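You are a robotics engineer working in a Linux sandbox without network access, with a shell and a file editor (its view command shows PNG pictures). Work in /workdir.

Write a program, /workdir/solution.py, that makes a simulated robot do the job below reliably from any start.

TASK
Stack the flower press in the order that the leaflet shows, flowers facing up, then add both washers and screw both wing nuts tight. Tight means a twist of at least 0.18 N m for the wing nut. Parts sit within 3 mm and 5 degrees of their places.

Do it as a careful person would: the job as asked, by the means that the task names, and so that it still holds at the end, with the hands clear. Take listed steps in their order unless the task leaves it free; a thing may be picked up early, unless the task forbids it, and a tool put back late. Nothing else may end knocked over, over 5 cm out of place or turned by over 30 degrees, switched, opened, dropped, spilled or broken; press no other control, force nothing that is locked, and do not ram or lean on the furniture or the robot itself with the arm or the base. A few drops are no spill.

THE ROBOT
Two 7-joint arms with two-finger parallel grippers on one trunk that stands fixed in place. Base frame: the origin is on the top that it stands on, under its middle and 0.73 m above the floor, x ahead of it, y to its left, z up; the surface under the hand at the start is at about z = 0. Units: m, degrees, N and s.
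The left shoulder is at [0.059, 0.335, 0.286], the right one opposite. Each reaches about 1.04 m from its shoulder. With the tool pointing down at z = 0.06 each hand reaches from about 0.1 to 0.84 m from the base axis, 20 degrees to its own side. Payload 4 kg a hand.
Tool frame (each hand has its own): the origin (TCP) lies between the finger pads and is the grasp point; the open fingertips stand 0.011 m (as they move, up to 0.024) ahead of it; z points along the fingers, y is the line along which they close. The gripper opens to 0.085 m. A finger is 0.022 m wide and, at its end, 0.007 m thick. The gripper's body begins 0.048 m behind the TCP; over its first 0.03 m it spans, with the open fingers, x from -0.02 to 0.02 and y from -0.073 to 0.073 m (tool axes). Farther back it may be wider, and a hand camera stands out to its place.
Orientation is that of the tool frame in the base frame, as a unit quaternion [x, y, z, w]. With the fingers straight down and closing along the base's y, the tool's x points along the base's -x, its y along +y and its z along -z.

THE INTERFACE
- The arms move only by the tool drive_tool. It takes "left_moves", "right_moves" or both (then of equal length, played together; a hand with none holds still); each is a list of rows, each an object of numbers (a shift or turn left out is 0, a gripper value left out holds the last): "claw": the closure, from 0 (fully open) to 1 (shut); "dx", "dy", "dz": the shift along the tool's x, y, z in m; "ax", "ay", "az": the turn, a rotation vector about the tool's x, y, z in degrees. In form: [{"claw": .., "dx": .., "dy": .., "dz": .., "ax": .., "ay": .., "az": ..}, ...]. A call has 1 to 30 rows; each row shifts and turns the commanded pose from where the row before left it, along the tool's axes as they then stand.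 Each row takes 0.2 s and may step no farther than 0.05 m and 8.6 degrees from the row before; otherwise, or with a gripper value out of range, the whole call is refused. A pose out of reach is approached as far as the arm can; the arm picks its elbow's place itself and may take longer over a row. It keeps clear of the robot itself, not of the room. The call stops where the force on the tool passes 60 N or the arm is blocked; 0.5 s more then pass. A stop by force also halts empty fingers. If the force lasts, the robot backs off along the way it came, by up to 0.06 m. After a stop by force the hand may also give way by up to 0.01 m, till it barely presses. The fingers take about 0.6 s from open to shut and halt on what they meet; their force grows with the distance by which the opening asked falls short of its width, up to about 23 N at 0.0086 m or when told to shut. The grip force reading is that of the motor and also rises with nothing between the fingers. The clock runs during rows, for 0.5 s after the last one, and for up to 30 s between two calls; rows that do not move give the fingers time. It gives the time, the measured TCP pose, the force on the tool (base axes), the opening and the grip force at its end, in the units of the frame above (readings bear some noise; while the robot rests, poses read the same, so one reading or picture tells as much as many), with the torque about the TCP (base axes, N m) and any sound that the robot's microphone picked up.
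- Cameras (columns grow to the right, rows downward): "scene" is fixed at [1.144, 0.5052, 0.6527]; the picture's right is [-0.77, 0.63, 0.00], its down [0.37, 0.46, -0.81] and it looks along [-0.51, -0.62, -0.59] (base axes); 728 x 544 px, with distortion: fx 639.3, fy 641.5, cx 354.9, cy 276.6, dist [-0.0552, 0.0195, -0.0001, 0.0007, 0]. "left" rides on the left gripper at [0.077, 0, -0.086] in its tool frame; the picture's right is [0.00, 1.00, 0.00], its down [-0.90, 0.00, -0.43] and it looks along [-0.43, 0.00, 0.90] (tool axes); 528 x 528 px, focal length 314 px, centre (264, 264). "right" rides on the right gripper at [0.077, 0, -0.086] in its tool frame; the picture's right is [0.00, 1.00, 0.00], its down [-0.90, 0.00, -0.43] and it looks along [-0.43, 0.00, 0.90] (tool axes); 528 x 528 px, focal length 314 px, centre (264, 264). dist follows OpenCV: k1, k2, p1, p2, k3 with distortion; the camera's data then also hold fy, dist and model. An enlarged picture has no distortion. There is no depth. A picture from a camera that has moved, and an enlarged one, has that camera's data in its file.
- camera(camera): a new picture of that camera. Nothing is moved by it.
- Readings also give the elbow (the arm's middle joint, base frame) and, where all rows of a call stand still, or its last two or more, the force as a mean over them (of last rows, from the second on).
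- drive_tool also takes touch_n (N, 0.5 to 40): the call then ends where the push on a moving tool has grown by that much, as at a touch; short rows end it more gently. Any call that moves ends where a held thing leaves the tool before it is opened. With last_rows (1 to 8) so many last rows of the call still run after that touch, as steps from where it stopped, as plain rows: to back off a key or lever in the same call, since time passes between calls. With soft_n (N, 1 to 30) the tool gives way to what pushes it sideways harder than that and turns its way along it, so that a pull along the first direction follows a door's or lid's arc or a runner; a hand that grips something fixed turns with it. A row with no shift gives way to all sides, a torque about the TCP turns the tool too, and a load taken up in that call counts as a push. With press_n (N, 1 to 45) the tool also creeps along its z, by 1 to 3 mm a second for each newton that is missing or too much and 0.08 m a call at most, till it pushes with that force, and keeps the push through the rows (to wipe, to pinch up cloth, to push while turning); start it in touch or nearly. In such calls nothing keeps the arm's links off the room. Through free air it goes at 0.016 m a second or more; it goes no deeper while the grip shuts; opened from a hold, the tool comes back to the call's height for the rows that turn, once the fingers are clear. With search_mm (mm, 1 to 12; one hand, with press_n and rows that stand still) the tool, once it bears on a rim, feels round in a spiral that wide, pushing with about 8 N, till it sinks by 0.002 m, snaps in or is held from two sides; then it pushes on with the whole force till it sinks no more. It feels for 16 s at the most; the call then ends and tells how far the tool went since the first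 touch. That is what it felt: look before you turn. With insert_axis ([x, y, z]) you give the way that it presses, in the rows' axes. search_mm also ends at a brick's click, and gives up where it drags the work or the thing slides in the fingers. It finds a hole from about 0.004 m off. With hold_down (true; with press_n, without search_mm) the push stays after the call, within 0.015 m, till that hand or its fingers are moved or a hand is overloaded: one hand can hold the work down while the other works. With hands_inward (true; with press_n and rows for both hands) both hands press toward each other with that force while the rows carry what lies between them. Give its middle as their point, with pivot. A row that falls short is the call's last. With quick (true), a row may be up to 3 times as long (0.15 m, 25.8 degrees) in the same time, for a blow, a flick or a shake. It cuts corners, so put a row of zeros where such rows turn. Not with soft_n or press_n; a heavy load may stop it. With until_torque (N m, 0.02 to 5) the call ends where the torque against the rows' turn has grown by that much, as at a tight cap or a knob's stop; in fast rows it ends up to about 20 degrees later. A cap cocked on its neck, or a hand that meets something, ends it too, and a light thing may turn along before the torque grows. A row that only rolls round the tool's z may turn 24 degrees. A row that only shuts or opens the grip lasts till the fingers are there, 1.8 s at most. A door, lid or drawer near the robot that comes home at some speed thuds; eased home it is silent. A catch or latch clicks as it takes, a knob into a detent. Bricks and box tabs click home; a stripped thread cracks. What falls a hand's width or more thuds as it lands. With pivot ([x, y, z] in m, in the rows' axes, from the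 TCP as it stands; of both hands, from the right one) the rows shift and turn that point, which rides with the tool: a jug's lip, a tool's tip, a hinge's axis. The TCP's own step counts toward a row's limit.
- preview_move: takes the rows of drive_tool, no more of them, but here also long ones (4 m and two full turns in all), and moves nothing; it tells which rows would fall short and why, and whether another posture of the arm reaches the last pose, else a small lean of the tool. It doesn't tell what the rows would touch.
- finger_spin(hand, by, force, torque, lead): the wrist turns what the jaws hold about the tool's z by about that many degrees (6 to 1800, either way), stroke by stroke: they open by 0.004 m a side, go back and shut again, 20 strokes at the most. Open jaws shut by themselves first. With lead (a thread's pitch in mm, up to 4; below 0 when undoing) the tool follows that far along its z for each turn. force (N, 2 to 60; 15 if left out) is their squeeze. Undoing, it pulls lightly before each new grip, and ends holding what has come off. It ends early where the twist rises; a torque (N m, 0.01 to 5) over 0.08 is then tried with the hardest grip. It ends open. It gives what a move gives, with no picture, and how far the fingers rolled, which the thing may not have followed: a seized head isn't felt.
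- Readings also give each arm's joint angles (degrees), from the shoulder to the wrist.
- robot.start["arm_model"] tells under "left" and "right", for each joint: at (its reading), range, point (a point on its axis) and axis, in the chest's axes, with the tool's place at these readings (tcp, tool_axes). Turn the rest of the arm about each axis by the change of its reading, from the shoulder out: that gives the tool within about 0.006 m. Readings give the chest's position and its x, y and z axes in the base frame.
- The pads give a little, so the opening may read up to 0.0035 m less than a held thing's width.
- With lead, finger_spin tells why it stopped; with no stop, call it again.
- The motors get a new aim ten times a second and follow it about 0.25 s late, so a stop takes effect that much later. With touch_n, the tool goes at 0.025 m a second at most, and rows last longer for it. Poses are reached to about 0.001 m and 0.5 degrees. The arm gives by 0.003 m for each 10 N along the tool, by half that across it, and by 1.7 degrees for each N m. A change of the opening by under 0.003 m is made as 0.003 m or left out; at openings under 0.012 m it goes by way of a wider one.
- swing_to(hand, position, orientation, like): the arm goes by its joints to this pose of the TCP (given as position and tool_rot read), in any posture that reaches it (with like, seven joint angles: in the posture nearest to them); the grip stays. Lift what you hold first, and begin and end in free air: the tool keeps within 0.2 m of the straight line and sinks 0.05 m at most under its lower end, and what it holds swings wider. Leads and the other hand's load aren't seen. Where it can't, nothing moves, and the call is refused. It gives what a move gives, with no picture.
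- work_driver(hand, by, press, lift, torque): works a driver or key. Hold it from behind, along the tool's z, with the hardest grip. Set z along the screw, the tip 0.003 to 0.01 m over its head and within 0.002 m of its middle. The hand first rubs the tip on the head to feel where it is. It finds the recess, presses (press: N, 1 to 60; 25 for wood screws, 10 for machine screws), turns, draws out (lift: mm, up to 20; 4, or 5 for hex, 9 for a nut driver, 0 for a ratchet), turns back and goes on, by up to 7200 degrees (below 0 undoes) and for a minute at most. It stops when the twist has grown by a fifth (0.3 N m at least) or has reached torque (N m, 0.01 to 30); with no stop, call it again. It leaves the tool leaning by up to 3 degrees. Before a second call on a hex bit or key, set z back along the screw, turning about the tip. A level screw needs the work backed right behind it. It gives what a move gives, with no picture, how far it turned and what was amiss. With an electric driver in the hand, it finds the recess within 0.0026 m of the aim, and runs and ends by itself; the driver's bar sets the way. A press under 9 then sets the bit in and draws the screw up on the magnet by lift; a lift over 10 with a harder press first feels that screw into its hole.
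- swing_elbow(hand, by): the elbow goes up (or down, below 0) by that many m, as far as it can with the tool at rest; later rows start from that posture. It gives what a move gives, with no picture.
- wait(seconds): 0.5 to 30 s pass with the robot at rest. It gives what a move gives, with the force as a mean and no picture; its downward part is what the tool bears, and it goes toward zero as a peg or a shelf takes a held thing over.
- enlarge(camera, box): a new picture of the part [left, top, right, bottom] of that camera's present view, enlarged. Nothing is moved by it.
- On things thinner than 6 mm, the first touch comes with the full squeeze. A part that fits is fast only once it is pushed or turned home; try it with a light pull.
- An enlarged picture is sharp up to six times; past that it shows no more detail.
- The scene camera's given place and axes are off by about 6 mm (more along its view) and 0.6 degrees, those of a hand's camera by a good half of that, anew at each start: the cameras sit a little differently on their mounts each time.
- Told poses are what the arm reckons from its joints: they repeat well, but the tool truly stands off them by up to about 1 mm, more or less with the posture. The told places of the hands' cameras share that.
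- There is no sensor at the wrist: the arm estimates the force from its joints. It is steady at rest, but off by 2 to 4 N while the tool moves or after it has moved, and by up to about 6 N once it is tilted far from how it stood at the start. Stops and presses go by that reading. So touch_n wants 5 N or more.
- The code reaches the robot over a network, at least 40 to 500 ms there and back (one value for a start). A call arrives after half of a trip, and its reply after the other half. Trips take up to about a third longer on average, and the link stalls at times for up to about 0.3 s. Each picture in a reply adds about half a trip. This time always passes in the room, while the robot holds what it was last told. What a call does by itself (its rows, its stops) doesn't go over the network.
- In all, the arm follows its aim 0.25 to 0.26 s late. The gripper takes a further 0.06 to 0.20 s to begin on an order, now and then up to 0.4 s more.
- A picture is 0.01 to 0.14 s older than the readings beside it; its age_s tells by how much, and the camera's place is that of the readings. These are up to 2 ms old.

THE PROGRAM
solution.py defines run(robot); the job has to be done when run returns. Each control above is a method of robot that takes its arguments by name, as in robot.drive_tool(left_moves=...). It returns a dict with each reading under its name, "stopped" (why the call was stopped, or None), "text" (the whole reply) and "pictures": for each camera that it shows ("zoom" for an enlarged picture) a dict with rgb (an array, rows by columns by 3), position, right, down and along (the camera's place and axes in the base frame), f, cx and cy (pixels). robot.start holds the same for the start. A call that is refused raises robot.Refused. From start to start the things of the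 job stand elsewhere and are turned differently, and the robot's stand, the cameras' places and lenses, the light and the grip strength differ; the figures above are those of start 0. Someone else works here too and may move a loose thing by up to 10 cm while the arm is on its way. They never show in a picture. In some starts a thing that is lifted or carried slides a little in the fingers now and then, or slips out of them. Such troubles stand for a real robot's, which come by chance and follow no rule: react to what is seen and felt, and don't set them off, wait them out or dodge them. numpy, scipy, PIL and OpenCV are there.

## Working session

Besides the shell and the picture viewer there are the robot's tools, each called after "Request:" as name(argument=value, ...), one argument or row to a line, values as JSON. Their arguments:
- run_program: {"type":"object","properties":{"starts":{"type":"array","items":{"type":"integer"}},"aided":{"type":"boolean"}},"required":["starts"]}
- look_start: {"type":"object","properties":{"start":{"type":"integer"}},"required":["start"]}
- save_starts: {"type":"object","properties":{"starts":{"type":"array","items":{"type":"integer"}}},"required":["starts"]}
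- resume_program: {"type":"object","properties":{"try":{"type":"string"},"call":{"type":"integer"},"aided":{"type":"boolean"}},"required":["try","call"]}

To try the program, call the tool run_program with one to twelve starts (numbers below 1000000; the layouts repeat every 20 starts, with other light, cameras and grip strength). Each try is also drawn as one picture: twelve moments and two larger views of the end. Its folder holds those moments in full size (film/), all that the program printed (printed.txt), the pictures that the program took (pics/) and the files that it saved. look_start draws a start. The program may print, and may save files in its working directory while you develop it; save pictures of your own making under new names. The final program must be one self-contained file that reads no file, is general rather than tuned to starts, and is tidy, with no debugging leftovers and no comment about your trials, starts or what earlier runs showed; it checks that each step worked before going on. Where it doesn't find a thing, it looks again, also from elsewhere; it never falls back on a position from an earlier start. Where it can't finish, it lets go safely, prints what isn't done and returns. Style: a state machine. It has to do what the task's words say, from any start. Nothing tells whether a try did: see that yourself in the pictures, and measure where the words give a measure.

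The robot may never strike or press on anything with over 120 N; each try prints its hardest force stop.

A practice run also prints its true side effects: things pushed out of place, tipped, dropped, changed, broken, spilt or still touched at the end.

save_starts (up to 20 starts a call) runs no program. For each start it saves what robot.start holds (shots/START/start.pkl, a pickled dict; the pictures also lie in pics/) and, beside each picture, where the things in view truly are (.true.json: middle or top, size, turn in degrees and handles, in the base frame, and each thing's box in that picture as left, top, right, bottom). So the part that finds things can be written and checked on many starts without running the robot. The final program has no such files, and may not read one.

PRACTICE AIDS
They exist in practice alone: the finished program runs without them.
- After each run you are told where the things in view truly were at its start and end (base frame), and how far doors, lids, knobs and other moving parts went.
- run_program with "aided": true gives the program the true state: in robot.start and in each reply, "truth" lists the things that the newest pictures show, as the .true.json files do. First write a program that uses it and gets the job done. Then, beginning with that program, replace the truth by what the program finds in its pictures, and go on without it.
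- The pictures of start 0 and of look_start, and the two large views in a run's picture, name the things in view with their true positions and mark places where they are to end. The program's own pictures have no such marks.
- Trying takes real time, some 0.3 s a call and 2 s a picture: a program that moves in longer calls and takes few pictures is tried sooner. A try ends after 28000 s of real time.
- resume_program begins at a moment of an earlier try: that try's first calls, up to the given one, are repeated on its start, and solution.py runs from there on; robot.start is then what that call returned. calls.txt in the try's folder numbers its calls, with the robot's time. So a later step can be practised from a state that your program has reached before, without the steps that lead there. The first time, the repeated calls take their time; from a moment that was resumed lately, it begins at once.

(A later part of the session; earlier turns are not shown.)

```bash
cd /workdir && cat dev/dbg.py; cat res.sh res2.sh emb.sh lg.sh; cat /tmp/mw.py; cat dev/lib.py
```

```text
# dev only
import pickle,time
np.set_printoptions(precision=4,suppress=True,linewidth=200)
def rep(a,tag=''):
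    p=a.pose
    print('    ',tag,a.side[0],'p',(p[:3]*1000).round(1),p[3:].round(1),'err',((a.frame-a.aim)[:3,3]*1000).round(1),'F',a.read('ft_force'),'w',a.opening,(a.reading['stopped'] or '')[:90],a.reading.get('sound') or '',flush=True)
def note(*a): print('    ',*[np.round(x,3) if isinstance(x,(float,np.floating,np.ndarray)) else x for x in a],flush=True)
def note_state(job,state):
    if state.__name__!='next_step': print('>',state.__name__,job.steps[job.done] if job.done<len(job.steps) else '','t',getattr(job.robot,'clock',0),'n',getattr(job.robot,'n',0),'cpu %.0f'%time.process_time(),flush=True)
def slip_text(a,b):
    s=invert(a)@b
    return '%s %s'%((s[:3,3]*1000).round(1),np.degrees(cv2.Rodrigues(s[:3,:3])[0].ravel()).round(1))
def stock_text(found): return ' | '.join('%s %.0f,%.0f,%.1f y%.0f t%.0f s%.2f%s'%(p.kind,*(p.centre*1000),p.yaw,tilt_of(p.frame),p.score,' under '+p.under if p.under else '') for p in found)
def posture_text(a):
    q=np.array(a.read('joint angles')); S=np.arange(-90,91,2.)
    s=S[np.argmin([np.linalg.norm(a.posture(a.pose,x)[1]-a.read('elbow')) for x in S])]
    return 'q %s %s swivel %d %s'%(a.side[0],q.round().astype(int).tolist(),s,slip_text(a.aim,a.frame))
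def stroke_text(a):
    T=[(t['centre'],t['yaw']) for t in a.reading.get('truth') or [] if ('nut' in t['name'] and t['centre'][2]>0.04 and gap(t['centre'],a.pose)<0.03) or 'base' in t['name']]
    return '%s az %.0f F %s Tz %.2f w %.1f %s %s'%((a.pose[:3]*1000).round(1),a.pose[3],a.read('ft_force'),a.read('torque')[2],a.opening*1000,T or '',a.reading.get('sound') or '')
_n=[0]; _shown=[]
def show(views,pts,frame,support=None): _shown[:]=[views,pts,frame,support]
def save_shown(name):
    views,pts,frame,support=_shown; ims=[]
    for v in views:
        im=np.clip(v.rgb*(0.6+0.4*v.clear[...,None]),0,255).astype(np.uint8)[:,:,::-1].copy()
        for i,u in enumerate(v.project(apply(frame,pts))):
            s=1 if support is None else support[i]
            if abs(u).max()<5000: cv2.circle(im,(int((u[0]-.5)*16),int((u[1]-.5)*16)),16,(0,255,0) if s==1 else (0,0,255) if s==0 else (255,0,0),-1,cv2.LINE_AA,4)
        ims.append(im)
    cv2.imwrite(name,np.hstack(ims))
def truth_survey(job,truth):
    job.loose=[]
    for t in truth:
        n=t['name']; c=np.array(t['centre'])
        if 'leaflet' in n: job.room.leaflet=level_frame(at_height(c,0)+0.0965*heading(t['yaw']-90),t['yaw'])
        elif n=='press base': job.room.press=level_frame(at_height(c,BOARD_Z),t['yaw'])
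        elif n=='washer': job.loose.append(Part('washer',level_frame(at_height(c,0.0166),0.)))
        elif n=='wing nut': job.loose.append(Part('nut',level_frame(at_height(c,BOARD_Z),t['yaw']-90)@NUT_LYING))
        else:
            k='spacer' if 'spacer' in n else 'lid' if 'lid' in n else n.split()[0]
            job.loose.append(Part(k,level_frame(at_height(c,t['foot_top_z'][0]+THICKNESS[k]),t['yaw'])))
    job.plan_steps(['spacer','fern','spacer','poppy','spacer','marigold','spacer','lavender','spacer','lid'])
def dump(job):
    if not hasattr(job.robot,'n'): return ''
    st={k:v for k,v in job.__dict__.items() if k not in('arms','room','robot','overview','arm','to_calibrate','loose','random')}
    st['loose']=[(p.kind,p.frame,p.score,p.under) for p in job.loose]
    arms=[{k:v for k,v in a.__dict__.items() if k not in('room','robot','lens','load')} for a in job.arms]
    for a in arms: a['reading']={k:v for k,v in a['reading'].items() if k not in('pictures','text','truth','arm_model')}
    lens=[{k:v for k,v in a.lens.__dict__.items() if k not in('rgb','clear')} for a in job.arms]
    name='job%d.pkl'%job.robot.n
    pickle.dump((st,arms,job.room.__dict__,lens,job.arms.index(job.arm)),open(name,'wb'))
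    return name
def restore(robot,name):
    st,arms,room,lens,active=pickle.load(open(name,'rb'))
    job=Job.__new__(Job); job.misses=0; job.tight_at={}; job.__dict__.update(st); job.robot=robot; job.room=Room(); job.room.__dict__.update(room); job.room.holder=None
    job.loose=[Part(*p) for p in st['loose']]; job.arms=[]; job.to_calibrate=[]; job.random=np.random.default_rng(0)
    for d,l in zip(arms,lens):
        a=Arm.__new__(Arm); a.__dict__.update(d); a.robot=robot; a.room=job.room; a.load=None; job.arms.append(a)
        a.lens=View.__new__(View); a.lens.__dict__.update(l)
    job.arm=job.arms[active]
    return job
class Counted:
    def __init__(s,r,n=0): s.r=r; s.n=n; s.start=r.start; s.Refused=r.Refused; s.clock=0
    def __getattr__(s,k):
        f=getattr(s.r,k)
        def g(**kw):
            s.n+=1; s.last=f(**kw); s.clock=s.last.get('clock',s.clock)
            if s.last.get('sound'): print('     SOUND',s.last['sound'])
            return s.last
        return g
def run(robot):
    job=Job(Counted(robot)); job.run(job.next_step)
#!/bin/bash
# res.sh runs/X/jobN.pkl [state] : build a solution that resumes from that pickle
cd /workdir; ./emb.sh $1 >/dev/null; N=$(basename $1 .pkl); N=${N#job}
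cat > /tmp/x.py <<P
def run(robot):
    job=restore(Counted(robot,$N),'emb.pkl'); job.run(job.${2:-next_step})
P
./build.sh dev/dbg.py dev/_emb.py /tmp/x.py; echo call $N
#!/bin/bash
# res2.sh runs/X/jobN.pkl CALL state [python code] : resume at any call from an earlier pickle
cd /workdir; ./emb.sh $1 >/dev/null
cat > /tmp/x.py <<P
def run(robot):
    job=restore(Counted(robot,$2),'emb.pkl')
    for a in job.arms:
        a.reading=robot.start; a.aim=a.frame; a.parked=a.pose[2]>0.35
    job.arm=min(job.arms,key=lambda a:a.pose[2])
    $4
    job.run(job.$3)
P
./build.sh dev/dbg.py dev/_emb.py /tmp/x.py; echo call $2
#!/bin/bash
# emb.sh pickle -> dev/_emb.py
python - "$1" <<'P'
import sys,base64,zlib
b=base64.b64encode(zlib.compress(open(sys.argv[1],'rb').read())).decode()
open('/workdir/dev/_emb.py','w').write("import base64,zlib\nopen('emb.pkl','wb').write(zlib.decompress(base64.b64decode('%s')))\n"%b)
print(len(b))
P
#!/bin/sh
cut -c1-170 runs/$1*/printed.txt | grep -v "^     q " | grep -v "stroke \[" | grep -v "holder \[" | grep -v "^     bear" | grep -v "^     stop"
exec(open('dev/lib.py').read())
class R: start=None
job=restore(R,'runs/029_start116/job281.pkl')
def armview(job,f,k,opening=0.034):
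    a=job.arms[k]; a.reading=dict(a.reading); a.reading[a.side+'_gripper_width']=opening
    return a._view(load(f))
P='runs/029_start116/pics/'
for f,k,c in [(P+'%d_zoom.png'%n,0,(.553,-.004)) for n in (363,378,402,427,442)]+[(P+'330_zoom.png',1,(.355,.191)),('runs/031_start116/pics/351_zoom.png',1,(.304,.157)),('runs/031_start116/pics/367_zoom.png',1,(.304,.157))]:
    view=armview(job,f,k); place=at_height(c,RAIL_Z)
    middle,sc=seek(view,WASHER_OUTLINE,place,0.006,0.00015)
    def d(fit): return 'z%.1f t%.0f a%.0f s%.2f'%(fit[0][2,3]*1000,tilt_of(fit[0]),bearing(fit[0][:3,2]),fit[1])
    flat=fit_washer(view,level_frame(middle,0.0),(0.004,0.004,0.008,0.03,0.03))
    print(f[-12:],middle*1000,round(sc,2),'flat',d(flat),'eye',round(bearing(view.frame[:3,3]-place)))
    fits=[fit_washer(view,level_frame(middle,yaw)@nudge([0,0,0,0,0.5,0]),(0.004,0.004,0.004,0.2,0.15)) for yaw in range(0,360,45)]
    print('    ',' | '.join(d(x) for x in fits)); b=max(fits,key=lambda x:x[1]); print('    ',b[0][:3,3]*1000)
import json,sys,glob,pickle,time,os
_d='/workdir/dev'
for _f in sorted(glob.glob(_d+'/p[0-9]*.py')): exec(compile(open(_f).read(),_f,'exec'))
np.set_printoptions(precision=4,suppress=True,linewidth=170)
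sys.path.insert(0,_d+'/..')
from mont import mont
def load(f):
    d=json.load(open(f[:-4]+'.json')); d={k:(np.array(v) if isinstance(v,list) else v) for k,v in d.items()}
    d['rgb']=cv2.imread(f)[:,:,::-1].copy(); return d
def bgr(a): return np.clip(a,0,255).astype(np.uint8)[:,:,::-1].copy()
def draw(im,view,pts,col=(0,255,0),r=1):
    for u in view.project(np.asarray(pts)): 
        if abs(u).max()<5000: cv2.circle(im,(int((u[0]-.5)*16),int((u[1]-.5)*16)),r*16,col,-1,cv2.LINE_AA,4)
def things(i):
    th={}
    for c in ['scene','left','right']:
        for x in json.load(open(f'shots/{i}/pics/000_{c}.true.json'))['things']: th[(x['name'],tuple(x.get('centre',[0])))]=x
    return list(th.values())
STARTS=sorted(int(f.split('/')[1]) for f in glob.glob('shots/*/start.pkl'))
exec(open(_d+'/dbg.py').read())
def layout(i):
    """offline Job for layout i, from the saved truth"""
    i=33 if i==13 else i
    class R: start=pickle.load(open(f'shots/{i}/start.pkl','rb'))
    job=Job(R); T=things(i)
    for k in STARTS:
        if k%20==i%20 and k!=i: T=T+[t for t in things(k) if not any(t['name']==u['name'] and gap(t.get('centre',[9,9]),u.get('centre',[0,0]))<0.01 for u in T)]
    truth_survey(job,[t for t in T if any(w in t['name'] for w in ('press','spacer','blotter','washer','nut')) and 'centre' in t])
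    v=View(R.start['pictures']['scene']); job.room.board=find_board(v)
    if job.room.leaflet is None: job.room.leaflet=find_leaflet(v,job.room.board)
    return job
def terms(self,poses,opening=FULL_OPENING):
    import inspect
    poses = np.atleast_2d(poses)
    joints, elbow, wrist = self.posture(poses)
    slack = np.minimum(joints - self.limits[:, 0], self.limits[:, 1] - joints) - JOINT_MARGIN
    spheres = hand_spheres(opening)
    hand = poses[:, None, :3] + np.einsum("nij,kj->nki", tool_axes(poses[:, 3], poses[:, 4]), spheres[:, :3])
    links = np.stack([a + t * (b - a) for a, b in ((self.shoulder, elbow), (elbow, wrist)) for t in np.linspace(0.25, 1, 6)], axis=1)
    for k in range(len(poses)):
        w=(self.room.to_work(hand[k])-spheres[:,3])[2:]
        print('   ',self.side[0],poses[k].round(3),'q',joints[k].round(),'slack %.0f'%slack[k].min(),'span %.3f'%np.linalg.norm(wrist[k]-self.shoulder),'work %.3f(%d)'%(w.min(),w.argmin()+2),'leaf %.3f'%(self.room.to_leaflet(hand[k])-spheres[:,3]).min(),'links %.3f'%np.minimum(self.room.to_work(links[k]),self.room.to_leaflet(links[k])).min(),'ease %.2f'%self.ease(poses[k],opening)[0])
```

```bash
cd /workdir && grep -n "^>" runs/029_start118/printed.txt | awk '{print $2,$3,$4,$6,$8,$10}' | tail -75; ls runs | tail -8
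```

```text
take_plate ('spacer', 0) 386.2 281 43
take_plate ('spacer', 0) 388.7 283 44
thread_plate ('spacer', 0) 400.1 289 45
check_stack ('spacer', 0) 412.2 302 46
take_plate ('lid', 0) 412.2 303 46
thread_plate ('lid', 0) 430.9 310 47
check_stack ('lid', 0) 443.2 325 47
search ('washer', 1) 443.2 326 47
take_washer ('washer', 1) 445.0 328 48
thread_washer ('washer', 1) 462.7 340 48
check_washer ('washer', 1) 470.5 350 49
take_washer ('washer', -1) 470.5 351 49
thread_washer ('washer', -1) 492.0 363 49
recover ('washer', -1) 498.5 372 50
thread_washer ('washer', -1) 499.4 373 50
recover ('washer', -1) 507.7 382 50
thread_washer ('washer', -1) 508.6 383 50
check_washer ('washer', -1) 519.3 393 50
search ('nut', 1) 519.3 394 50
take_nut ('nut', 1) 522.7 396 54
stand_nut ('nut', 1) 539.9 405 60
take_nut ('nut', 1) 547.7 411 60
lift_nut ('nut', 1) 558.4 418 65
start_nut ('nut', 1) 561.1 420 65
screw_nut ('nut', 1) 577.9 429 65
screw_nut ('nut', 1) 625.8 446 67
screw_nut ('nut', 1) 663.6 461 68
screw_nut ('nut', 1) 675.3 467 69
screw_nut ('nut', 1) 689.2 473 70
hold_press ('nut', 1) 689.2 474 71
recover ('nut', 1) 708.3 486 72
locate_press ('nut', 1) 710.4 488 72
revisit_press ('nut', 1) 717.1 490 78
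screw_nut ('nut', 1) 735.8 493 78
hold_press ('nut', 1) 735.8 494 79
tighten_nut ('nut', 1) 758.1 505 81
tighten_nut ('nut', 1) 775.9 517 82
tighten_nut ('nut', 1) 793.6 529 83
tighten_nut ('nut', 1) 808.0 541 84
tighten_nut ('nut', 1) 823.5 553 85
tighten_nut ('nut', 1) 838.8 565 86
check_nut ('nut', 1) 849.5 575 87
take_nut ('nut', -1) 864.2 582 89
shift_nut ('nut', -1) 876.6 591 93
put_down ('nut', -1) 880.6 593 93
take_nut ('nut', -1) 888.1 598 93
stand_nut ('nut', -1) 907.1 608 97
take_nut ('nut', -1) 913.7 614 97
stand_nut ('nut', -1) 924.8 621 102
take_nut ('nut', -1) 933.2 627 102
lift_nut ('nut', -1) 944.7 635 107
start_nut ('nut', -1) 947.4 637 107
screw_nut ('nut', -1) 966.1 648 108
screw_nut ('nut', -1) 1005.2 663 109
screw_nut ('nut', -1) 1043.2 678 110
screw_nut ('nut', -1) 1056.1 684 110
screw_nut ('nut', -1) 1067.5 690 111
hold_press ('nut', -1) 1067.5 691 112
tighten_nut ('nut', -1) 1082.7 700 113
tighten_nut ('nut', -1) 1102.0 712 115
tighten_nut ('nut', -1) 1117.5 724 116
tighten_nut ('nut', -1) 1132.9 736 117
tighten_nut ('nut', -1) 1147.8 748 118
tighten_nut ('nut', -1) 1163.0 760 119
check_nut ('nut', -1) 1175.4 771 120
revisit_press ('nut', 1) 1193.8 778 122
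screw_nut ('nut', 1) 1198.0 779 122
hold_press ('nut', 1) 1198.0 780 123
tighten_nut ('nut', 1) 1218.1 791 124
check_nut ('nut', 1) 1231.2 800 125
revisit_press ('nut', -1) 1244.7 807 127
screw_nut ('nut', -1) 1247.1 808 127
revisit_press ('nut', 1) 1247.1 809 128
screw_nut ('nut', 1) 1249.4 810 128
finish t 1249.4 811 129 
026_start2
027_start2
028_start106
029_start116
029_start118
030_start116
031_start116
032_start116
```

```bash
cd /workdir && awk '/^> start_nut/{f=1} f' runs/029_start118/printed.txt | cut -c1-175 | grep -v "^     q " | head -120
```

```text
> start_nut ('nut', 1) t 561.1 n 420 cpu 65
     plan right [  0.494  -0.131   0.127 150.      0.   ] 0.675
     bolt [-3.237  1.971]
     in hand [-0.9  1.7 -0.3] [ 1.1  0.6 -0.4] 1.0
     stop r p [ 466.8 -112.4   98.3] [150.   -0.1] err [0.7 0.6 4.9] F [-1.2, 0.0, 1.4] w 0.0137 stopped in row 1 (right hand): the force on the tool changed by as much as was
     nut on the bolt [-0.455 -0.147 -2.801]
     started r p [ 465.1 -112.6   97.5] [-29.5   0. ] err [0.2 2.  3.2] F [-0.9, 4.2, 4.4] w 0.0137  
> screw_nut ('nut', 1) t 577.9 n 429 cpu 65
     nut on bolt [0.109 0.019 5.381] 151.727 0.319
     eased 286.495 {}
     plan right [  0.466  -0.114   0.122 151.727   0.   ] 0.7
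     stroke [ 465.2 -112.5   90.4] az -28 F [-4.8, 0.7, 12.8] Tz 0.06 w 13.3  
     stroke [ 466.1 -113.    88.9] az -28 F [-3.9, -0.3, 10.4] Tz 0.11 w 12.6  
     stroke [ 465.5 -112.5   90.6] az -28 F [-4.6, -0.9, 15.0] Tz 0.12 w 12.6  
     stroke [ 465.9 -112.9   90.9] az -28 F [-6.6, -1.3, 15.3] Tz -0.01 w 12.6  
> screw_nut ('nut', 1) t 625.8 n 446 cpu 67
     nut on bolt [-1.396 -0.112  4.502] 172.863 1.017
     eased 307.631 {}
     plan right [  0.465  -0.114   0.122 172.863   0.   ] 0.588
     stroke [ 467.2 -113.5   88.4] az -7 F [-0.9, -1.8, 9.5] Tz 0.06 w 12.9  
     stroke [ 466.4 -113.4   90.7] az -7 F [-2.2, -0.9, 13.0] Tz -0.11 w 12.9  
     stroke [ 466.5 -113.    90.8] az -7 F [-1.6, -1.0, 14.1] Tz -0.08 w 12.9  
     stroke [ 467.2 -113.6   90.5] az -7 F [-3.1, 0.1, 12.9] Tz -0.06 w 12.6  
> screw_nut ('nut', 1) t 663.6 n 461 cpu 68
     nut on bolt [ 1.519 -0.957  1.646] 13.505 0.944
     eased 148.273 {}
     plan right [  0.466  -0.115   0.122 193.505   0.   ] 0.381
     stroke [ 468.7 -113.4   89.4] az 14 F [-0.9, 0.9, 8.8] Tz -0.07 w 12.6  
> screw_nut ('nut', 1) t 675.3 n 467 cpu 69
     nut on bolt [2.967 0.65  1.426] 34.272 0.836
     eased 169.04 {}
     plan right [ 0.469 -0.114  0.122 34.272  0.   ] -0.539
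     stroke [ 469.1 -113.9   90.4] az -101 F [-5.7, -1.7, 12.4] Tz -0.02 w 13.7  
> screw_nut ('nut', 1) t 689.2 n 473 cpu 70
     nut on bolt [-0.585  0.9    0.603] 80.022 0.948
     eased 214.79 {}
> hold_press ('nut', 1) t 689.2 n 474 cpu 71
     plan left [  0.529  -0.011   0.131  90.    -60.   ] 0.607
     touch l p [528.1 -11.9  79.1] [ 89.7 -59.9] err [-1.  -0.4  0.3] F [-1.6, -0.9, -0.3] w 0.0  
     bear [ 1.022  0.464 -0.329] [-0.7, -2.6, -2.4] [  0.528  -0.012   0.076  89.708 -59.912]
     bear [ 0.82   0.343 -0.344] [-1.3, -0.3, -1.1] [  0.528  -0.012   0.073  89.679 -59.941]
     bear [ 0.818  0.469 -0.832] [-2.0, -1.5, -0.8] [  0.528  -0.012   0.071  89.708 -59.912]
     bear [ 0.615  0.272 -0.134] [0.2, -1.9, -2.0] [  0.528  -0.012   0.067  89.708 -59.912]
     bear [1.013 0.138 0.001] [-1.0, -1.0, 0.3] [  0.527  -0.012   0.064  89.708 -59.912]
     bear [ 0.511  0.027 -0.15 ] [-0.1, -1.8, -1.1] [  0.528  -0.012   0.061  89.789 -59.912]
     bear [ 0.809 -0.057 -0.302] [-0.1, 0.0, -1.9] [  0.528  -0.012   0.058  89.679 -59.941]
     bear [ 1.207  0.068 -0.09 ] [0.2, -1.7, -1.4] [  0.527  -0.011   0.055  89.708 -59.912]
Setback: the fingers did not come down on the lid.
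> recover ('nut', 1) t 708.3 n 486 cpu 72
> locate_press ('nut', 1) t 710.4 n 488 cpu 72
     plan left [   0.515   -0.066    0.258 -134.       0.   ] 0.726
     press [ 0.527 -0.083  0.064] -149.843
     stock nut 457,-182,14.7 y-62 t90 s0.64
> revisit_press ('nut', 1) t 717.1 n 490 cpu 78
     plan right [  0.47   -0.116   0.122 160.      0.   ] 0.715
> screw_nut ('nut', 1) t 735.8 n 493 cpu 78
     nut on bolt [-0.362  1.394  1.095] 80.711 2.1
     eased 230.554 {}
> hold_press ('nut', 1) t 735.8 n 494 cpu 79
     plan left [  0.549  -0.031   0.131  90.    -60.   ] 0.746
     stop l p [548.7 -30.8  85.4] [ 90. -60.] err [-0.1  0.6  6.6] F [-1.2, -1.3, -0.9] w 0.0 stopped in row 1 (left hand): the force on the tool changed by as much as was ask
     touch l p [548.7 -30.8  85.4] [ 90. -60.] err [0. 0. 0.] F [-1.2, -1.3, -0.9] w 0.0 stopped in row 1 (left hand): the force on the tool changed by as much as was asked; t
     bear [-0.306 -0.135 -2.665] [-1.9, -0.3, 2.4] [  0.549  -0.031   0.085  90.041 -60.163]
     bear [-0.804 -0.147 -5.216] [-0.2, -1.2, 6.1] [  0.549  -0.031   0.085  89.942 -60.455]
     bear [-1.003 -0.132 -8.068] [-0.4, -0.7, 9.4] [  0.549  -0.031   0.084  89.872 -60.635]
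     bear [ -1.202  -0.13  -10.77 ] [-1.7, 1.5, 15.0] [  0.549  -0.031   0.084  89.843 -60.746]
     bear [ -1.501   0.618 -13.245] [-1.2, 2.3, 19.5] [  0.549  -0.031   0.084  89.815 -60.997]
     bear [ -1.801   1.245 -14.63 ] [-1.4, 2.5, 21.7] [  0.549  -0.031   0.084  89.747 -61.177]
     plan right [  0.469  -0.114   0.122 160.      0.   ] 0.726
> tighten_nut ('nut', 1) t 758.1 n 505 cpu 81
     nut on bolt [-0.251 -0.342  0.987] 80.19 1.646
     plan right [ 0.469 -0.115  0.122 80.19   0.   ] 0.269
     [ 468.4 -115.1   91.7] az 58 F [-4.2, -1.7, 0.7] Tz 0.01 w 13.7   holder [548.9 -31.5  83.5] [-1.5, 1.3, 21.8]
     [ 468.1 -114.9   91.4] az 35 F [-4.5, -0.8, -0.1] Tz 0.03 w 13.7   holder [549.  -31.5  83.5] [-1.0, 0.7, 21.3]
     [ 468.1 -114.5   91.4] az 13 F [-5.3, 0.1, -0.1] Tz 0.00 w 13.7   holder [549.  -31.6  83.5] [-1.1, 0.7, 21.5]
     [ 468.2 -114.1   91.4] az -10 F [-5.1, -0.6, 0.8] Tz -0.04 w 13.7   holder [548.9 -31.5  83.2] [-1.1, 0.6, 21.5]
     [ 468.7 -114.4   91.4] az -33 F [-2.9, 1.4, 0.6] Tz 0.07 w 13.7   holder [549.  -31.6  83.2] [-1.0, 0.3, 21.4]
     [ 469.7 -114.9   91.2] az -55 F [-0.2, 0.0, -0.3] Tz -0.04 w 13.7   holder [549.1 -31.8  83.2] [-0.7, -0.1, 21.7]
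     [ 469.7 -114.5   91.2] az -77 F [3.4, 1.6, -0.5] Tz -0.15 w 13.7   holder [549.  -31.9  83.1] [-0.6, -0.4, 21.4]
     [ 469.9 -114.4   91.1] az -100 F [3.1, 2.1, -1.7] Tz 0.02 w 13.7   holder [548.8 -32.   83.2] [-0.2, -0.1, 21.3]
> tighten_nut ('nut', 1) t 775.9 n 517 cpu 82
     nut on bolt [-0.136 -0.902  0.241] 82.832 0.431
     plan right [ 0.469 -0.116  0.122 82.832  0.   ] 0.313
     [ 469.5 -115.3   91.6] az 60 F [0.4, -1.2, 0.5] Tz 0.06 w 13.7   holder [548.7 -32.2  83.5] [-1.1, -0.6, 21.0]
     [ 469.5 -115.3   91.6] az 37 F [-0.2, -0.3, 0.2] Tz -0.14 w 13.7   holder [548.7 -32.2  83.6] [-1.1, -0.7, 20.9]
     [ 469.5 -115.3   91.5] az 15 F [1.9, -0.2, 0.5] Tz -0.03 w 13.7   holder [548.6 -32.2  83.6] [-1.5, -0.5, 21.0]
     [ 469.4 -115.5   91.5] az -7 F [0.6, -1.1, 1.0] Tz -0.02 w 13.7   holder [548.6 -32.3  83.6] [-1.3, -0.5, 21.0]
     [ 469.3 -115.6   91.4] az -30 F [0.6, -0.4, -0.6] Tz 0.05 w 13.7   holder [548.6 -32.3  83.6] [-1.4, -0.8, 21.0]
     [ 469.2 -115.6   91.3] az -52 F [-1.3, -0.4, 0.4] Tz -0.07 w 13.7   holder [548.6 -32.4  83.5] [-2.0, -0.7, 21.6]
     [ 469.  -115.6   91.2] az -75 F [-0.1, -0.8, 0.5] Tz -0.01 w 13.7   holder [548.6 -32.5  83.5] [-1.7, -0.5, 21.5]
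     [ 468.7 -115.5   91.1] az -97 F [-1.4, -0.9, -2.6] Tz 0.03 w 13.7   holder [548.5 -32.5  83.5] [-2.0, -0.5, 21.6]
> tighten_nut ('nut', 1) t 793.6 n 529 cpu 83
     nut on bolt [-0.782 -0.081 -0.386] 84.297 0.195
     plan right [ 0.468 -0.116  0.122 84.297  0.   ] 0.326
     [ 468.5 -116.    91.9] az 62 F [1.8, -1.3, 0.7] Tz 0.01 w 13.7   holder [548.4 -32.6  83.5] [-2.3, -0.5, 21.0]
     [ 468.3 -115.9   91.8] az 40 F [0.4, -1.0, 0.1] Tz -0.05 w 13.7   holder [548.4 -32.7  83.5] [-2.1, -0.4, 21.1]
     [ 468.2 -115.8   91.7] az 17 F [-1.6, -0.4, -0.1] Tz 0.04 w 13.7   holder [548.4 -32.7  83.5] [-2.2, -0.9, 20.8]
     [ 468.  -115.4   91.5] az -6 F [-0.1, -0.3, 0.4] Tz -0.03 w 13.7   holder [548.3 -32.7  83.5] [-2.3, -0.4, 21.0]
     [ 468.1 -115.3   91.5] az -28 F [-1.6, -1.3, -0.3] Tz 0.00 w 13.7   holder [548.3 -32.7  83.5] [-2.3, -0.5, 21.1]
     [ 468.2 -115.    91.4] az -51 F [-1.0, -1.6, 0.0] Tz 0.03 w 13.7   holder [548.3 -32.7  83.5] [-2.2, -0.5, 21.3]
     [ 468.2 -115.    91.4] az -73 F [-0.1, 0.0, -0.4] Tz 0.09 w 13.7   holder [548.2 -32.8  83.5] [-2.1, -0.9, 21.1]
     [ 468.4 -115.1   91.3] az -95 F [1.9, 1.2, -0.6] Tz 0.03 w 13.7   holder [548.2 -32.8  83.5] [-2.0, -0.8, 20.7]
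> tighten_nut ('nut', 1) t 808.0 n 541 cpu 84
     nut on bolt [-0.301  0.051 -0.903] 85.483 0.13
     plan right [ 0.468 -0.116  0.122 85.483  0.   ] 0.337
     [ 468.1 -115.8   91.3] az 63 F [0.7, -0.8, -0.2] Tz 0.00 w 13.7   holder [548.1 -32.9  83.5] [-2.5, -1.4, 20.9]
     [ 468.1 -115.8   91.2] az 41 F [1.6, -2.0, 0.4] Tz 0.16 w 13.7   holder [548.1 -33.   83.5] [-3.1, -1.1, 20.6]
     [ 467.9 -115.4   91.2] az 18 F [1.5, -0.5, 0.3] Tz -0.08 w 13.7   holder [548.  -32.8  83.5] [-3.6, -0.8, 21.1]
     [ 467.7 -115.2   91.1] az -5 F [1.0, -0.8, -0.6] Tz -0.12 w 13.7   holder [547.9 -32.9  83.5] [-3.1, -0.9, 21.2]
     [ 467.8 -115.2   91.1] az -27 F [2.3, -1.4, 0.5] Tz -0.13 w 13.7   holder [547.9 -32.9  83.5] [-3.1, -1.3, 21.6]
     [ 467.7 -115.2   91. ] az -49 F [0.9, 1.7, -3.0] Tz -0.01 w 13.7   holder [547.9 -33.   83.5] [-2.9, -2.0, 21.5]
     [ 467.9 -115.4   91. ] az -72 F [0.2, 2.7, -4.1] Tz 0.13 w 13.7   holder [547.9 -33.2  83.4] [-2.8, -0.6, 22.0]
     [ 467.8 -115.4   90.9] az -94 F [0.1, 1.4, -3.7] Tz -0.01 w 13.7   holder [547.8 -33.5  83.3] [-2.5, -0.6, 22.2]
> tighten_nut ('nut', 1) t 823.5 n 553 cpu 85
     nut on bolt [-0.605 -1.201 -2.885] 88.642 0.448
     plan right [ 0.467 -0.117  0.122 88.642  0.   ] 0.365
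     [ 467.2 -116.9   92. ] az 66 F [1.0, -2.0, 1.1] Tz -0.01 w 13.7   holder [547.9 -33.3  83.2] [-2.0, -1.0, 21.0]
     [ 466.9 -116.7   92. ] az 44 F [-0.8, -0.3, -0.3] Tz 0.04 w 13.7   holder [547.9 -33.4  83.2] [-2.9, 0.0, 21.8]
     [ 466.6 -116.3   91.9] az 21 F [-3.0, 0.6, -0.3] Tz -0.09 w 13.7   holder [547.9 -33.5  83.2] [-2.8, -0.5, 21.7]
     [ 466.5 -115.8   91.9] az -1 F [-3.4, 2.2, 0.4] Tz -0.05 w 13.7   holder [547.9 -33.5  83.2] [-2.3, -1.2, 21.1]
```

```bash
cd /workdir && ./lg.sh 029_start118 | awk '/^> start_nut/{exit} {print}' | grep -v "stock\|plan " | sed -n 1,230p | cut -c1-150
```

```text
> find_workplace  t 0 n 0 cpu 1
> read_leaflet  t 10.3 n 5 cpu 2
     leaflet [ 1.603 -1.768 13.172] [ 0.289 -0.099  0.002] 133.796 1.0
     board [ 0.485 -0.02   0.008] 136.0 ['spacer', 'fern', 'spacer', 'poppy', 'spacer', 'marigold', 'spacer', 'lavender', 'spacer', 'lid']
> locate_press ('spacer', 0) t 16.7 n 7 cpu 3
     press [ 0.511 -0.064  0.021] 46.235
> calibrate ('spacer', 0) t 19.6 n 9 cpu 6
     bolts [1.775 0.283] 130.628 46.173
     bolts [ 0.156 -1.813] 130.077 46.189
     bolts [-1.764  0.554] 130.503 46.152
     bolts [-0.855  1.297] 130.081 46.093
     calibrated left [-0.066  2.823 -1.365] [ 0.322 -0.014 -0.011] 0.198 8 [ 0.512 -0.064] 46.167
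> calibrate ('spacer', 0) t 34.6 n 25 cpu 8
     bolts [ 1.914 -1.135] 134.083 45.639
     bolts [-4.032 -0.825] 133.672 45.728
     bolts [-1.057  4.161] 133.895 45.711
     bolts [3.295 1.979] 133.88 45.841
     calibrated right [-0.331 -2.726  1.062] [ 0.195 -0.062 -0.036] 0.299 8 [ 0.511 -0.064] 45.73
> take_plate ('spacer', 0) t 55.6 n 42 cpu 11
     grip [  0.568   0.073   0.029 313.887   0.   ] 5 0.0
     grasp l p [567.9  72.4  29.3] [-46.1  -0.1] err [-0.2 -0.1 -0.1] F [-0.3, -1.2, 0.3] w 0.0548  
> thread_plate ('spacer', 0) t 75.6 n 50 cpu 12
     bolts [ 0.592 -0.749] 132.192 46.177
     in hand [0.7 0.2 0.8] [0.2 0.2 0.1] 1.0
     entered [-0.1  0.1 -0.1] [-0.9  0.  -0. ] 1.0
     down l p [510.9 -65.3  41.8] [-133.6   -0. ] err [-0.4 -0.2 -0.9] F [1.5, -3.1, 0.3] w 0.0548  
> check_stack ('spacer', 0) t 89.1 n 65 cpu 13
     top spacer spacer 0.0 [-1.1 -0.1  0. ] [-0.3 -0.1 -0.4] 0.917
     STEP DONE 1 job66.pkl
> search ('fern', 0) t 89.1 n 66 cpu 13
> take_plate ('fern', 0) t 99.7 n 69 cpu 15
     grip [  0.317   0.203   0.031 315.936   0.   ] 4 0.0
     grasp r p [316.4 203.5  31. ] [-44.   0.] err [-0.3  0.1  0.4] F [0.2, 1.3, 0.5] w 0.0551  
> thread_plate ('fern', 0) t 112.5 n 75 cpu 16
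     bolts [-1.14  -0.321] 132.372 45.728
     in hand [ 0.9 -0.6  0.5] [-0.6 -0.2  0.2] 0.962
     entered [ 0.  -0.1  0.1] [ 0.7  0.2 -0.1] 1.0
Setback: the fern did not go over the bolts.
> recover ('fern', 0) t 120.2 n 85 cpu 17
> thread_plate ('fern', 0) t 121.3 n 86 cpu 17
     bolts [-0.097 -1.018] 132.343 45.414
     in hand [-0.   0.1 -0.1] [-0.4  0.1  0. ] 0.949
     entered [-0.  -0.2  0.3] [ 1.4  0.  -0.1] 1.0
     down r p [511.4 -65.4  46.1] [45.4 -0.2] err [-0.3  0.7 -0.5] F [-1.2, -0.5, 0.6] w 0.0551  
> check_stack ('fern', 0) t 133.9 n 101 cpu 17
     top fern fern 180.0 [ 0.8 -0.2  1.3] [-0.5 -0.5 -0.4] 0.917
     STEP DONE 2 job102.pkl
> take_plate ('spacer', 0) t 133.9 n 102 cpu 17
     grip [  0.256   0.143   0.03  133.447   0.   ] 3 0.0
     grasp r p [256.8 142.8  30. ] [133.6  -0.1] err [ 1.  -0.2 -0.4] F [0.1, -0.9, 0.7] w 0.0548  
> thread_plate ('spacer', 0) t 145.6 n 108 cpu 19
     bolts [ 0.609 -0.082] 132.327 -134.639
     in hand [-0.4  0.3 -0.2] [ 0.2 -0.6 -0.1] 0.987
     entered [-0.   0.1  0.2] [-0.5  0.2  0.1] 1.0
     down r p [511.1 -67.3  48.8] [45.4 -0.5] err [-0.5 -0.4 -0.4] F [-1.0, -0.9, 0.6] w 0.0548  
> check_stack ('spacer', 0) t 158.6 n 121 cpu 19
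     top spacer spacer 0.0 [-0.2  0.4  0.8] [ 0.5 -0.1 -0.4] 0.917
     STEP DONE 3 job122.pkl
> search ('poppy', 0) t 158.6 n 122 cpu 19
> take_plate ('poppy', 0) t 160.5 n 124 cpu 21
     grip [  0.693  -0.172   0.032 313.006  28.   ] 4 0.0
     grasp l p [ 690.7 -172.6   32.1] [-47.3  28.2] err [-2.  -0.7  0.1] F [-0.4, -0.9, -0.7] w 0.0548  
> thread_plate ('poppy', 0) t 179.5 n 131 cpu 22
     bolts [ 0.757 -0.5  ] 132.011 -134.357
     in hand [ 0.5  2.  -0. ] [-1.  -0.5 -0.2] 1.0
     entered [-0.1 -0.1  0.4] [ 0.9 -0.3  0. ] 1.0
     down l p [505.  -73.7  54.3] [45.4 28.6] err [-0.3 -0.3 -0.7] F [0.5, -1.6, 2.0] w 0.0548  
> check_stack ('poppy', 0) t 190.9 n 144 cpu 23
     top poppy poppy 0.0 [0.2 0.1 0.9] [ 0.  -0.3  0. ] 0.938
     STEP DONE 4 job145.pkl
> take_plate ('spacer', 0) t 190.9 n 145 cpu 23
     grip [  0.638  -0.238   0.03  315.949   0.   ] 4 0.0
     grasp r p [ 638.2 -238.    30.3] [-44.3   0. ] err [-0.2 -0.2  0.1] F [-0.7, 0.2, 1.4] w 0.0551  
> thread_plate ('spacer', 0) t 212.4 n 153 cpu 24
     bolts [-0.586 -0.232] 132.427 -134.916
     in hand [ 0.2 -0.4 -0.4] [-1.4  0.3 -0.1] 0.975
     entered [ 0.  -0.2  0.3] [ 1.9 -0.1  0. ] 1.0
     down r p [511.2 -67.1  56.9] [44.8 -0.2] err [-0.9 -0.   1.2] F [0.4, -1.0, 0.2] w 0.0551  
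> check_stack ('spacer', 0) t 225.4 n 166 cpu 25
     top spacer spacer 0.0 [-0.5  0.4  0.2] [0.2 0.1 0.1] 0.896
     STEP DONE 5 job167.pkl
> take_plate ('marigold', 0) t 225.4 n 167 cpu 25
     grip [  0.196   0.083   0.031 313.442   0.   ] 4 0.0
     grasp r p [196.6  83.4  31.3] [-46.8   0. ] err [0.3 0.4 0.2] F [-0.7, -1.4, 0.6] w 0.0548  
> thread_plate ('marigold', 0) t 236.6 n 173 cpu 26
     bolts [ 0.314 -0.61 ] 132.507 -134.776
     in hand [ 0.1 -1.4 -0.8] [ 0.2 -0.1 -0.5] 0.963
     entered [-0.  -0.2  0.3] [ 1.5 -0.1 -0. ] 1.0
     down r p [512.5 -68.2  59.8] [45.7 -0.3] err [ 0.1 -0.3  0.2] F [0.1, -1.1, 1.2] w 0.0548  
> check_stack ('marigold', 0) t 250.0 n 188 cpu 27
     top marigold marigold 0.0 [-0.4  0.6  0.8] [0.7 0.4 0.1] 0.944
     STEP DONE 6 job189.pkl
> take_plate ('spacer', 0) t 250.0 n 189 cpu 27
     grip [  0.38    0.261   0.031 312.883 -10.   ] 3 0.0
     grasp l p [379.7 260.9  31.3] [-47.1 -10. ] err [ 0.2 -0.2  0. ] F [-1.0, -2.0, 0.6] w 0.0548  
> thread_plate ('spacer', 0) t 267.0 n 196 cpu 28
     bolts [ 1.571 -0.164] 132.265 -134.271
     in hand [ 0.6 -0.2 -0.3] [ 0.8  0.1 -0.1] 0.988
     entered [-0.   0.1  0.3] [-0.6 -0.2 -0. ] 0.987
     down l p [510.4 -70.4  63.7] [-134.3  -10. ] err [0.3 0.2 0.3] F [0.5, -1.8, 0.6] w 0.0548  
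> check_stack ('spacer', 0) t 280.1 n 210 cpu 29
     top spacer spacer 0.0 [ 0.1  0.4 -0. ] [ 0.  -0.2 -0.1] 0.944
     STEP DONE 7 job211.pkl
> search ('lavender', 0) t 280.1 n 211 cpu 29
> take_plate ('lavender', 0) t 301.4 n 219 cpu 34
     grip [  0.571  -0.282   0.04  130.054   0.   ] 2 0.024
     grasp r p [ 571.4 -281.4   39.3] [129.9  -0.1] err [ 0.   0.5 -0.2] F [-0.9, -0.2, 0.5] w 0.0551  
> put_down ('lavender', 0) t 315.3 n 225 cpu 36
     put down r p [272.9 126.1  36.9] [133.5  -0.3] err [0. 0. 0.] F [-0.1, -0.3, 1.6] w 0.0551 stopped in row 1 (right hand): the force on the tool c
> take_plate ('lavender', 0) t 334.8 n 232 cpu 38
> take_plate ('lavender', 0) t 338.5 n 234 cpu 39
     grip [  0.578  -0.298   0.031 315.6     0.   ] 4 0.0
     grasp r p [ 577.4 -297.5   29.9] [-44.5  -0.2] err [-0.8  0.4 -0.7] F [-0.8, -0.9, 1.7] w 0.0551  
> thread_plate ('lavender', 0) t 352.4 n 240 cpu 40
     bolts [-1.03  -0.014] 132.236 -134.633
     in hand [ 0.3 -0.4 -0.3] [-1.9 -0.1 -0. ] 0.939
     entered [-0.  -0.3  0.1] [ 2.2  0.6 -0.1] 1.0
Setback: the lavender did not go over the bolts.
> recover ('lavender', 0) t 359.9 n 250 cpu 40
> thread_plate ('lavender', 0) t 360.8 n 251 cpu 40
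     bolts [-0.009 -0.355] 132.269 -134.719
     in hand [-0.   0.2 -0.2] [-1.4  0.1 -0. ] 0.963
     entered [ 0.  -0.2  0.2] [ 1.2 -0.7 -0. ] 1.0
Setback: the lavender did not go over the bolts.
> recover ('lavender', 0) t 368.3 n 263 cpu 41
> thread_plate ('lavender', 0) t 369.2 n 264 cpu 41
     bolts [ 0.272 -0.186] 132.342 -134.746
     in hand [-0.1  0.2 -0.2] [-1.2  0.1 -0. ] 0.963
     entered [ 0.  -0.3  0.2] [2.6 0.1 0. ] 1.0
     down r p [512.3 -69.2  65.6] [45.3 -0.3] err [-0.3 -0.1 -0.5] F [-1.0, -0.4, 1.8] w 0.0548  
> check_stack ('lavender', 0) t 378.4 n 277 cpu 41
     top lavender lavender 0.0 [0.  0.1 0.4] [0.6 0.4 0.1] 0.944
     STEP DONE 8 job278.pkl
> take_plate ('spacer', 0) t 378.4 n 278 cpu 41
> take_plate ('spacer', 0) t 386.2 n 281 cpu 43
> take_plate ('spacer', 0) t 388.7 n 283 cpu 44
     grip [  0.753  -0.112   0.032 313.03   28.   ] 4 0.0
     grasp l p [ 752.2 -111.4   31.4] [-47.2  27.8] err [-0.7  0.3 -0.3] F [0.7, -0.7, 0.0] w 0.0548  
> thread_plate ('spacer', 0) t 400.1 n 289 cpu 45
     bolts [ 1.167 -0.095] 132.106 -134.031
     in hand [0.9 0.5 0.2] [-1.1  0.2  0. ] 1.0
     entered [-0.  -0.1  0.1] [ 0.4 -0.1 -0.2] 1.0
     down l p [519.1 -61.2  70. ] [-134.6   27.6] err [-0.9  0.6 -0.6] F [0.1, -2.3, -0.9] w 0.0548  
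> check_stack ('spacer', 0) t 412.2 n 302 cpu 46
     top spacer spacer 0.0 [-0.1 -0.4  1.1] [ 0.4 -0.3 -0.4] 0.94
     STEP DONE 9 job303.pkl
> take_plate ('lid', 0) t 412.2 n 303 cpu 46
     grip [  0.257   0.143   0.037 133.343   0.   ] 3 0.0
     grasp r p [256.9 142.8  36.7] [133.3  -0.2] err [ 0.3 -0.1 -0.1] F [-1.6, 0.4, 1.2] w 0.0551  
> thread_plate ('lid', 0) t 430.9 n 310 cpu 47
     bolts [-1.169 -0.28 ] 132.277 -134.768
     in hand [ 0.6 -0.8 -0.1] [ 0.1  1.2 -0. ] 0.936
     entered [-0.  -0.   0.4] [ 0.3 -0.3  0. ] 1.0
     down r p [513.  -69.   75.7] [45.2 -0.8] err [-0.3 -0.  -0.3] F [-1.0, 1.1, 1.2] w 0.0551  
> check_stack ('lid', 0) t 443.2 n 325 cpu 47
     top lid lid 0.0 [-0.6  0.3 -0.8] [ 0.4 -0.1 -0.1] 0.917
     STEP DONE 10 job326.pkl
> search ('washer', 1) t 443.2 n 326 cpu 47
> take_washer ('washer', 1) t 445.0 n 328 cpu 48
     washer [0.425 0.12  0.015] 0.893 [0.425 0.12  0.017] 0.223 1.0
     grasp l p [425.  120.1  34.9] [-140.2   -0.1] err [-0.8 -0.2 -0.2] F [-0.3, -1.1, -0.3] w 0.0178  
> thread_washer ('washer', 1) t 462.7 n 340 cpu 48
     bolt [ 1.555 -0.628]
     in hand [-0.  -0.1  0.7] [ 0.4  0.4 -0. ] 0.833
     entered l p [ 467.7 -115.7   88.6] [-140.1    0.2] err [-0.7 -0.   0.8] F [0.5, -1.2, 0.3] w 0.0178  
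     in hand [0.7 0.  1.1] [ 0.5 -0.5  0. ] 0.867
> check_washer ('washer', 1) t 470.5 n 350 cpu 49
     bolt [-0.132  0.091]
     washer on the lid [-0.334 -0.249] 1.086
     STEP DONE 11 job351.pkl
> take_washer ('washer', -1) t 470.5 n 351 cpu 49
     washer [ 0.616 -0.069  0.015] 0.822 [ 0.615 -0.07   0.017] 0.296 1.0
     grasp r p [615.2 -69.8  35.5] [21.7  0.2] err [-0.3 -0.1 -0.4] F [-2.0, 0.8, 0.1] w 0.0181  
> thread_washer ('washer', -1) t 492.0 n 363 cpu 49
     bolt [0.605 1.316]
     in hand [-1.1  1.3  0. ] [-3.5 -6.8 -0. ] 0.982
     entered r p [564.5 -20.1  94.5] [21.2 -6.5] err [0. 0. 0.] F [-2.0, 0.3, 1.7] w 0.0163 stopped in row 1 (right hand): the force on the tool chang
     in hand [ 0.  -0.   0.1] [0.1 0.1 0. ] 0.982
Setback: the washer did not go over the bolt.
> recover ('washer', -1) t 498.5 n 372 cpu 50
> thread_washer ('washer', -1) t 499.4 n 373 cpu 50
     bolt [ 0.152 -1.219]
     in hand [ 0.2 -0.1  0.2] [ 0.4 -0.3  0. ] 0.93
     entered r p [560.6 -18.9  94.2] [111.2  -6.9] err [0. 0. 0.] F [-1.3, 0.1, -0.1] w 0.0163 stopped in row 1 (right hand): the force on the tool ch
     in hand [-0.1  0.  -0.1] [-0.3  0.1 -0. ] 1.0
Setback: the washer did not go over the bolt.
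> recover ('washer', -1) t 507.7 n 382 cpu 50
> thread_washer ('washer', -1) t 508.6 n 383 cpu 50
     bolt [1.05  0.068]
     in hand [-0.   0.  -0.1] [0.3 0.3 0. ] 1.0
     entered r p [563.2 -25.   88.9] [-54.2  -6.3] err [ 0.2 -0.4 -0.6] F [-1.5, 1.5, 0.9] w 0.0163  
     in hand [0.6 0.  0.7] [-0.1 -0.5 -0. ] 0.842
> check_washer ('washer', -1) t 519.3 n 393 cpu 50
     bolt [0.029 0.062]
     washer on the lid [-0.225 -0.749] 1.132
     STEP DONE 12 job394.pkl
> search ('nut', 1) t 519.3 n 394 cpu 50
> take_nut ('nut', 1) t 522.7 n 396 cpu 54
     nut [0.454 0.056 0.013] -19.425 90.775 0.281 1.0
> stand_nut ('nut', 1) t 539.9 n 405 cpu 60
     wedged r p [455.5  60.9  38.6] [71.   0.4] err [-0.   0.2  1.3] F [-2.3, 0.4, 2.7] w 0.0129  
> take_nut ('nut', 1) t 547.7 n 411 cpu 60
     nut [0.46  0.073 0.017] 48.794 1.167 0.017 0.91
> lift_nut ('nut', 1) t 558.4 n 418 cpu 65
     grasp r p [459.2  73.   35.1] [48.9  0. ] err [-0.8 -0.   0.6] F [-1.6, 0.0, 0.5] w 0.0137  
```

```bash
cd /workdir && grep -h -B3 -A3 "did not go over" runs/029_start118/printed.txt runs/028_start106/printed.txt runs/029_start116/printed.txt | cut -c1-190 | grep -v "^     q "; grep -c "did not go over" runs/02[2-9]*/printed.txt
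```

```text
     in hand [ 0.9 -0.6  0.5] [-0.6 -0.2  0.2] 0.962
     stop r p [511.7 -65.6  88.9] [45.4  0.3] err [-0.2 -0.2  5. ] F [-1.9, -0.3, -0.2] w 0.0551 stopped in row 1 (right hand): the force on the tool changed by as much as was asked; the  
     entered [ 0.  -0.1  0.1] [ 0.7  0.2 -0.1] 1.0
Setback: the fern did not go over the bolts.
> recover ('fern', 0) t 120.2 n 85 cpu 17
> thread_plate ('fern', 0) t 121.3 n 86 cpu 17
     plan right [ 0.429 -0.048  0.174 45.642 -0.192] 0.676
--
     in hand [ 0.3 -0.4 -0.3] [-1.9 -0.1 -0. ] 0.939
     stop r p [512.9 -68.5  88.1] [45.  -0.4] err [ 0.5 -0.4  4.1] F [-1.0, -0.8, -0.9] w 0.0551 stopped in row 1 (right hand): the force on the tool changed by as much as was asked; the  
     entered [-0.  -0.3  0.1] [ 2.2  0.6 -0.1] 1.0
Setback: the lavender did not go over the bolts.
> recover ('lavender', 0) t 359.9 n 250 cpu 40
> thread_plate ('lavender', 0) t 360.8 n 251 cpu 40
     plan right [ 0.432 -0.049  0.175 45.356 -0.88 ] 0.531
--
     in hand [-0.   0.2 -0.2] [-1.4  0.1 -0. ] 0.963
     stop r p [512.9 -68.6  87.8] [45.7 -0.7] err [0.8 0.4 4.1] F [-1.3, 0.8, 1.0] w 0.0548 stopped in row 1 (right hand): the force on the tool changed by as much as was asked; the  
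     entered [ 0.  -0.2  0.2] [ 1.2 -0.7 -0. ] 1.0
Setback: the lavender did not go over the bolts.
> recover ('lavender', 0) t 368.3 n 263 cpu 41
> thread_plate ('lavender', 0) t 369.2 n 264 cpu 41
     plan right [ 0.431 -0.05   0.174 45.312 -0.248] 0.826
--
     stop r p [564.5 -20.1  94.5] [21.2 -6.5] err [-0.1  0.4  5.6] F [-2.0, 0.3, 1.7] w 0.0163 stopped in row 1 (right hand): the force on the tool changed by as much as was asked; the  
     entered r p [564.5 -20.1  94.5] [21.2 -6.5] err [0. 0. 0.] F [-2.0, 0.3, 1.7] w 0.0163 stopped in row 1 (right hand): the force on the tool changed by as much as was asked; the  
     in hand [ 0.  -0.   0.1] [0.1 0.1 0. ] 0.982
Setback: the washer did not go over the bolt.
> recover ('washer', -1) t 498.5 n 372 cpu 50
> thread_washer ('washer', -1) t 499.4 n 373 cpu 50
     plan right [  0.571  -0.043   0.116 111.243  -6.524] 0.537
--
     stop r p [560.6 -18.9  94.2] [111.2  -6.9] err [-0.3 -0.1  5.1] F [-1.3, 0.1, -0.1] w 0.0163 stopped in row 1 (right hand): the force on the tool changed by as much as was asked; the  
     entered r p [560.6 -18.9  94.2] [111.2  -6.9] err [0. 0. 0.] F [-1.3, 0.1, -0.1] w 0.0163 stopped in row 1 (right hand): the force on the tool changed by as much as was asked; the  
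     in hand [-0.1  0.  -0.1] [-0.3  0.1 -0. ] 1.0
Setback: the washer did not go over the bolt.
> recover ('washer', -1) t 507.7 n 382 cpu 50
> thread_washer ('washer', -1) t 508.6 n 383 cpu 50
     plan right [  0.546  -0.003   0.116 306.052  -6.903] 0.702
runs/022_start1/printed.txt:1
runs/023_start6/printed.txt:0
runs/024_start6/printed.txt:0
runs/025_start2/printed.txt:0
runs/025_start6/printed.txt:0
runs/026_start2/printed.txt:0
runs/027_start2/printed.txt:0
runs/028_start106/printed.txt:0
runs/029_start116/printed.txt:0
runs/029_start118/printed.txt:5
```

```bash
cd /workdir && sed -n 78,86p runs/029_start118/calls.txt | cut -c1-420; sed -n 244,250p runs/029_start118/calls.txt | cut -c1-420
```

```text
78 115.7 s enlarge
79 115.8 s enlarge
80 116.2 s enlarge
81 117.6 s drive_tool
82 118.4 s drive_tool
83 119.2 s drive_tool
84 120.2 s drive_tool
85 120.3 s camera
86 121.3 s drive_tool
244 355.7 s enlarge
245 356.0 s enlarge
246 357.3 s drive_tool
247 358.1 s drive_tool
248 358.8 s drive_tool
249 359.9 s drive_tool
250 360.0 s camera
```

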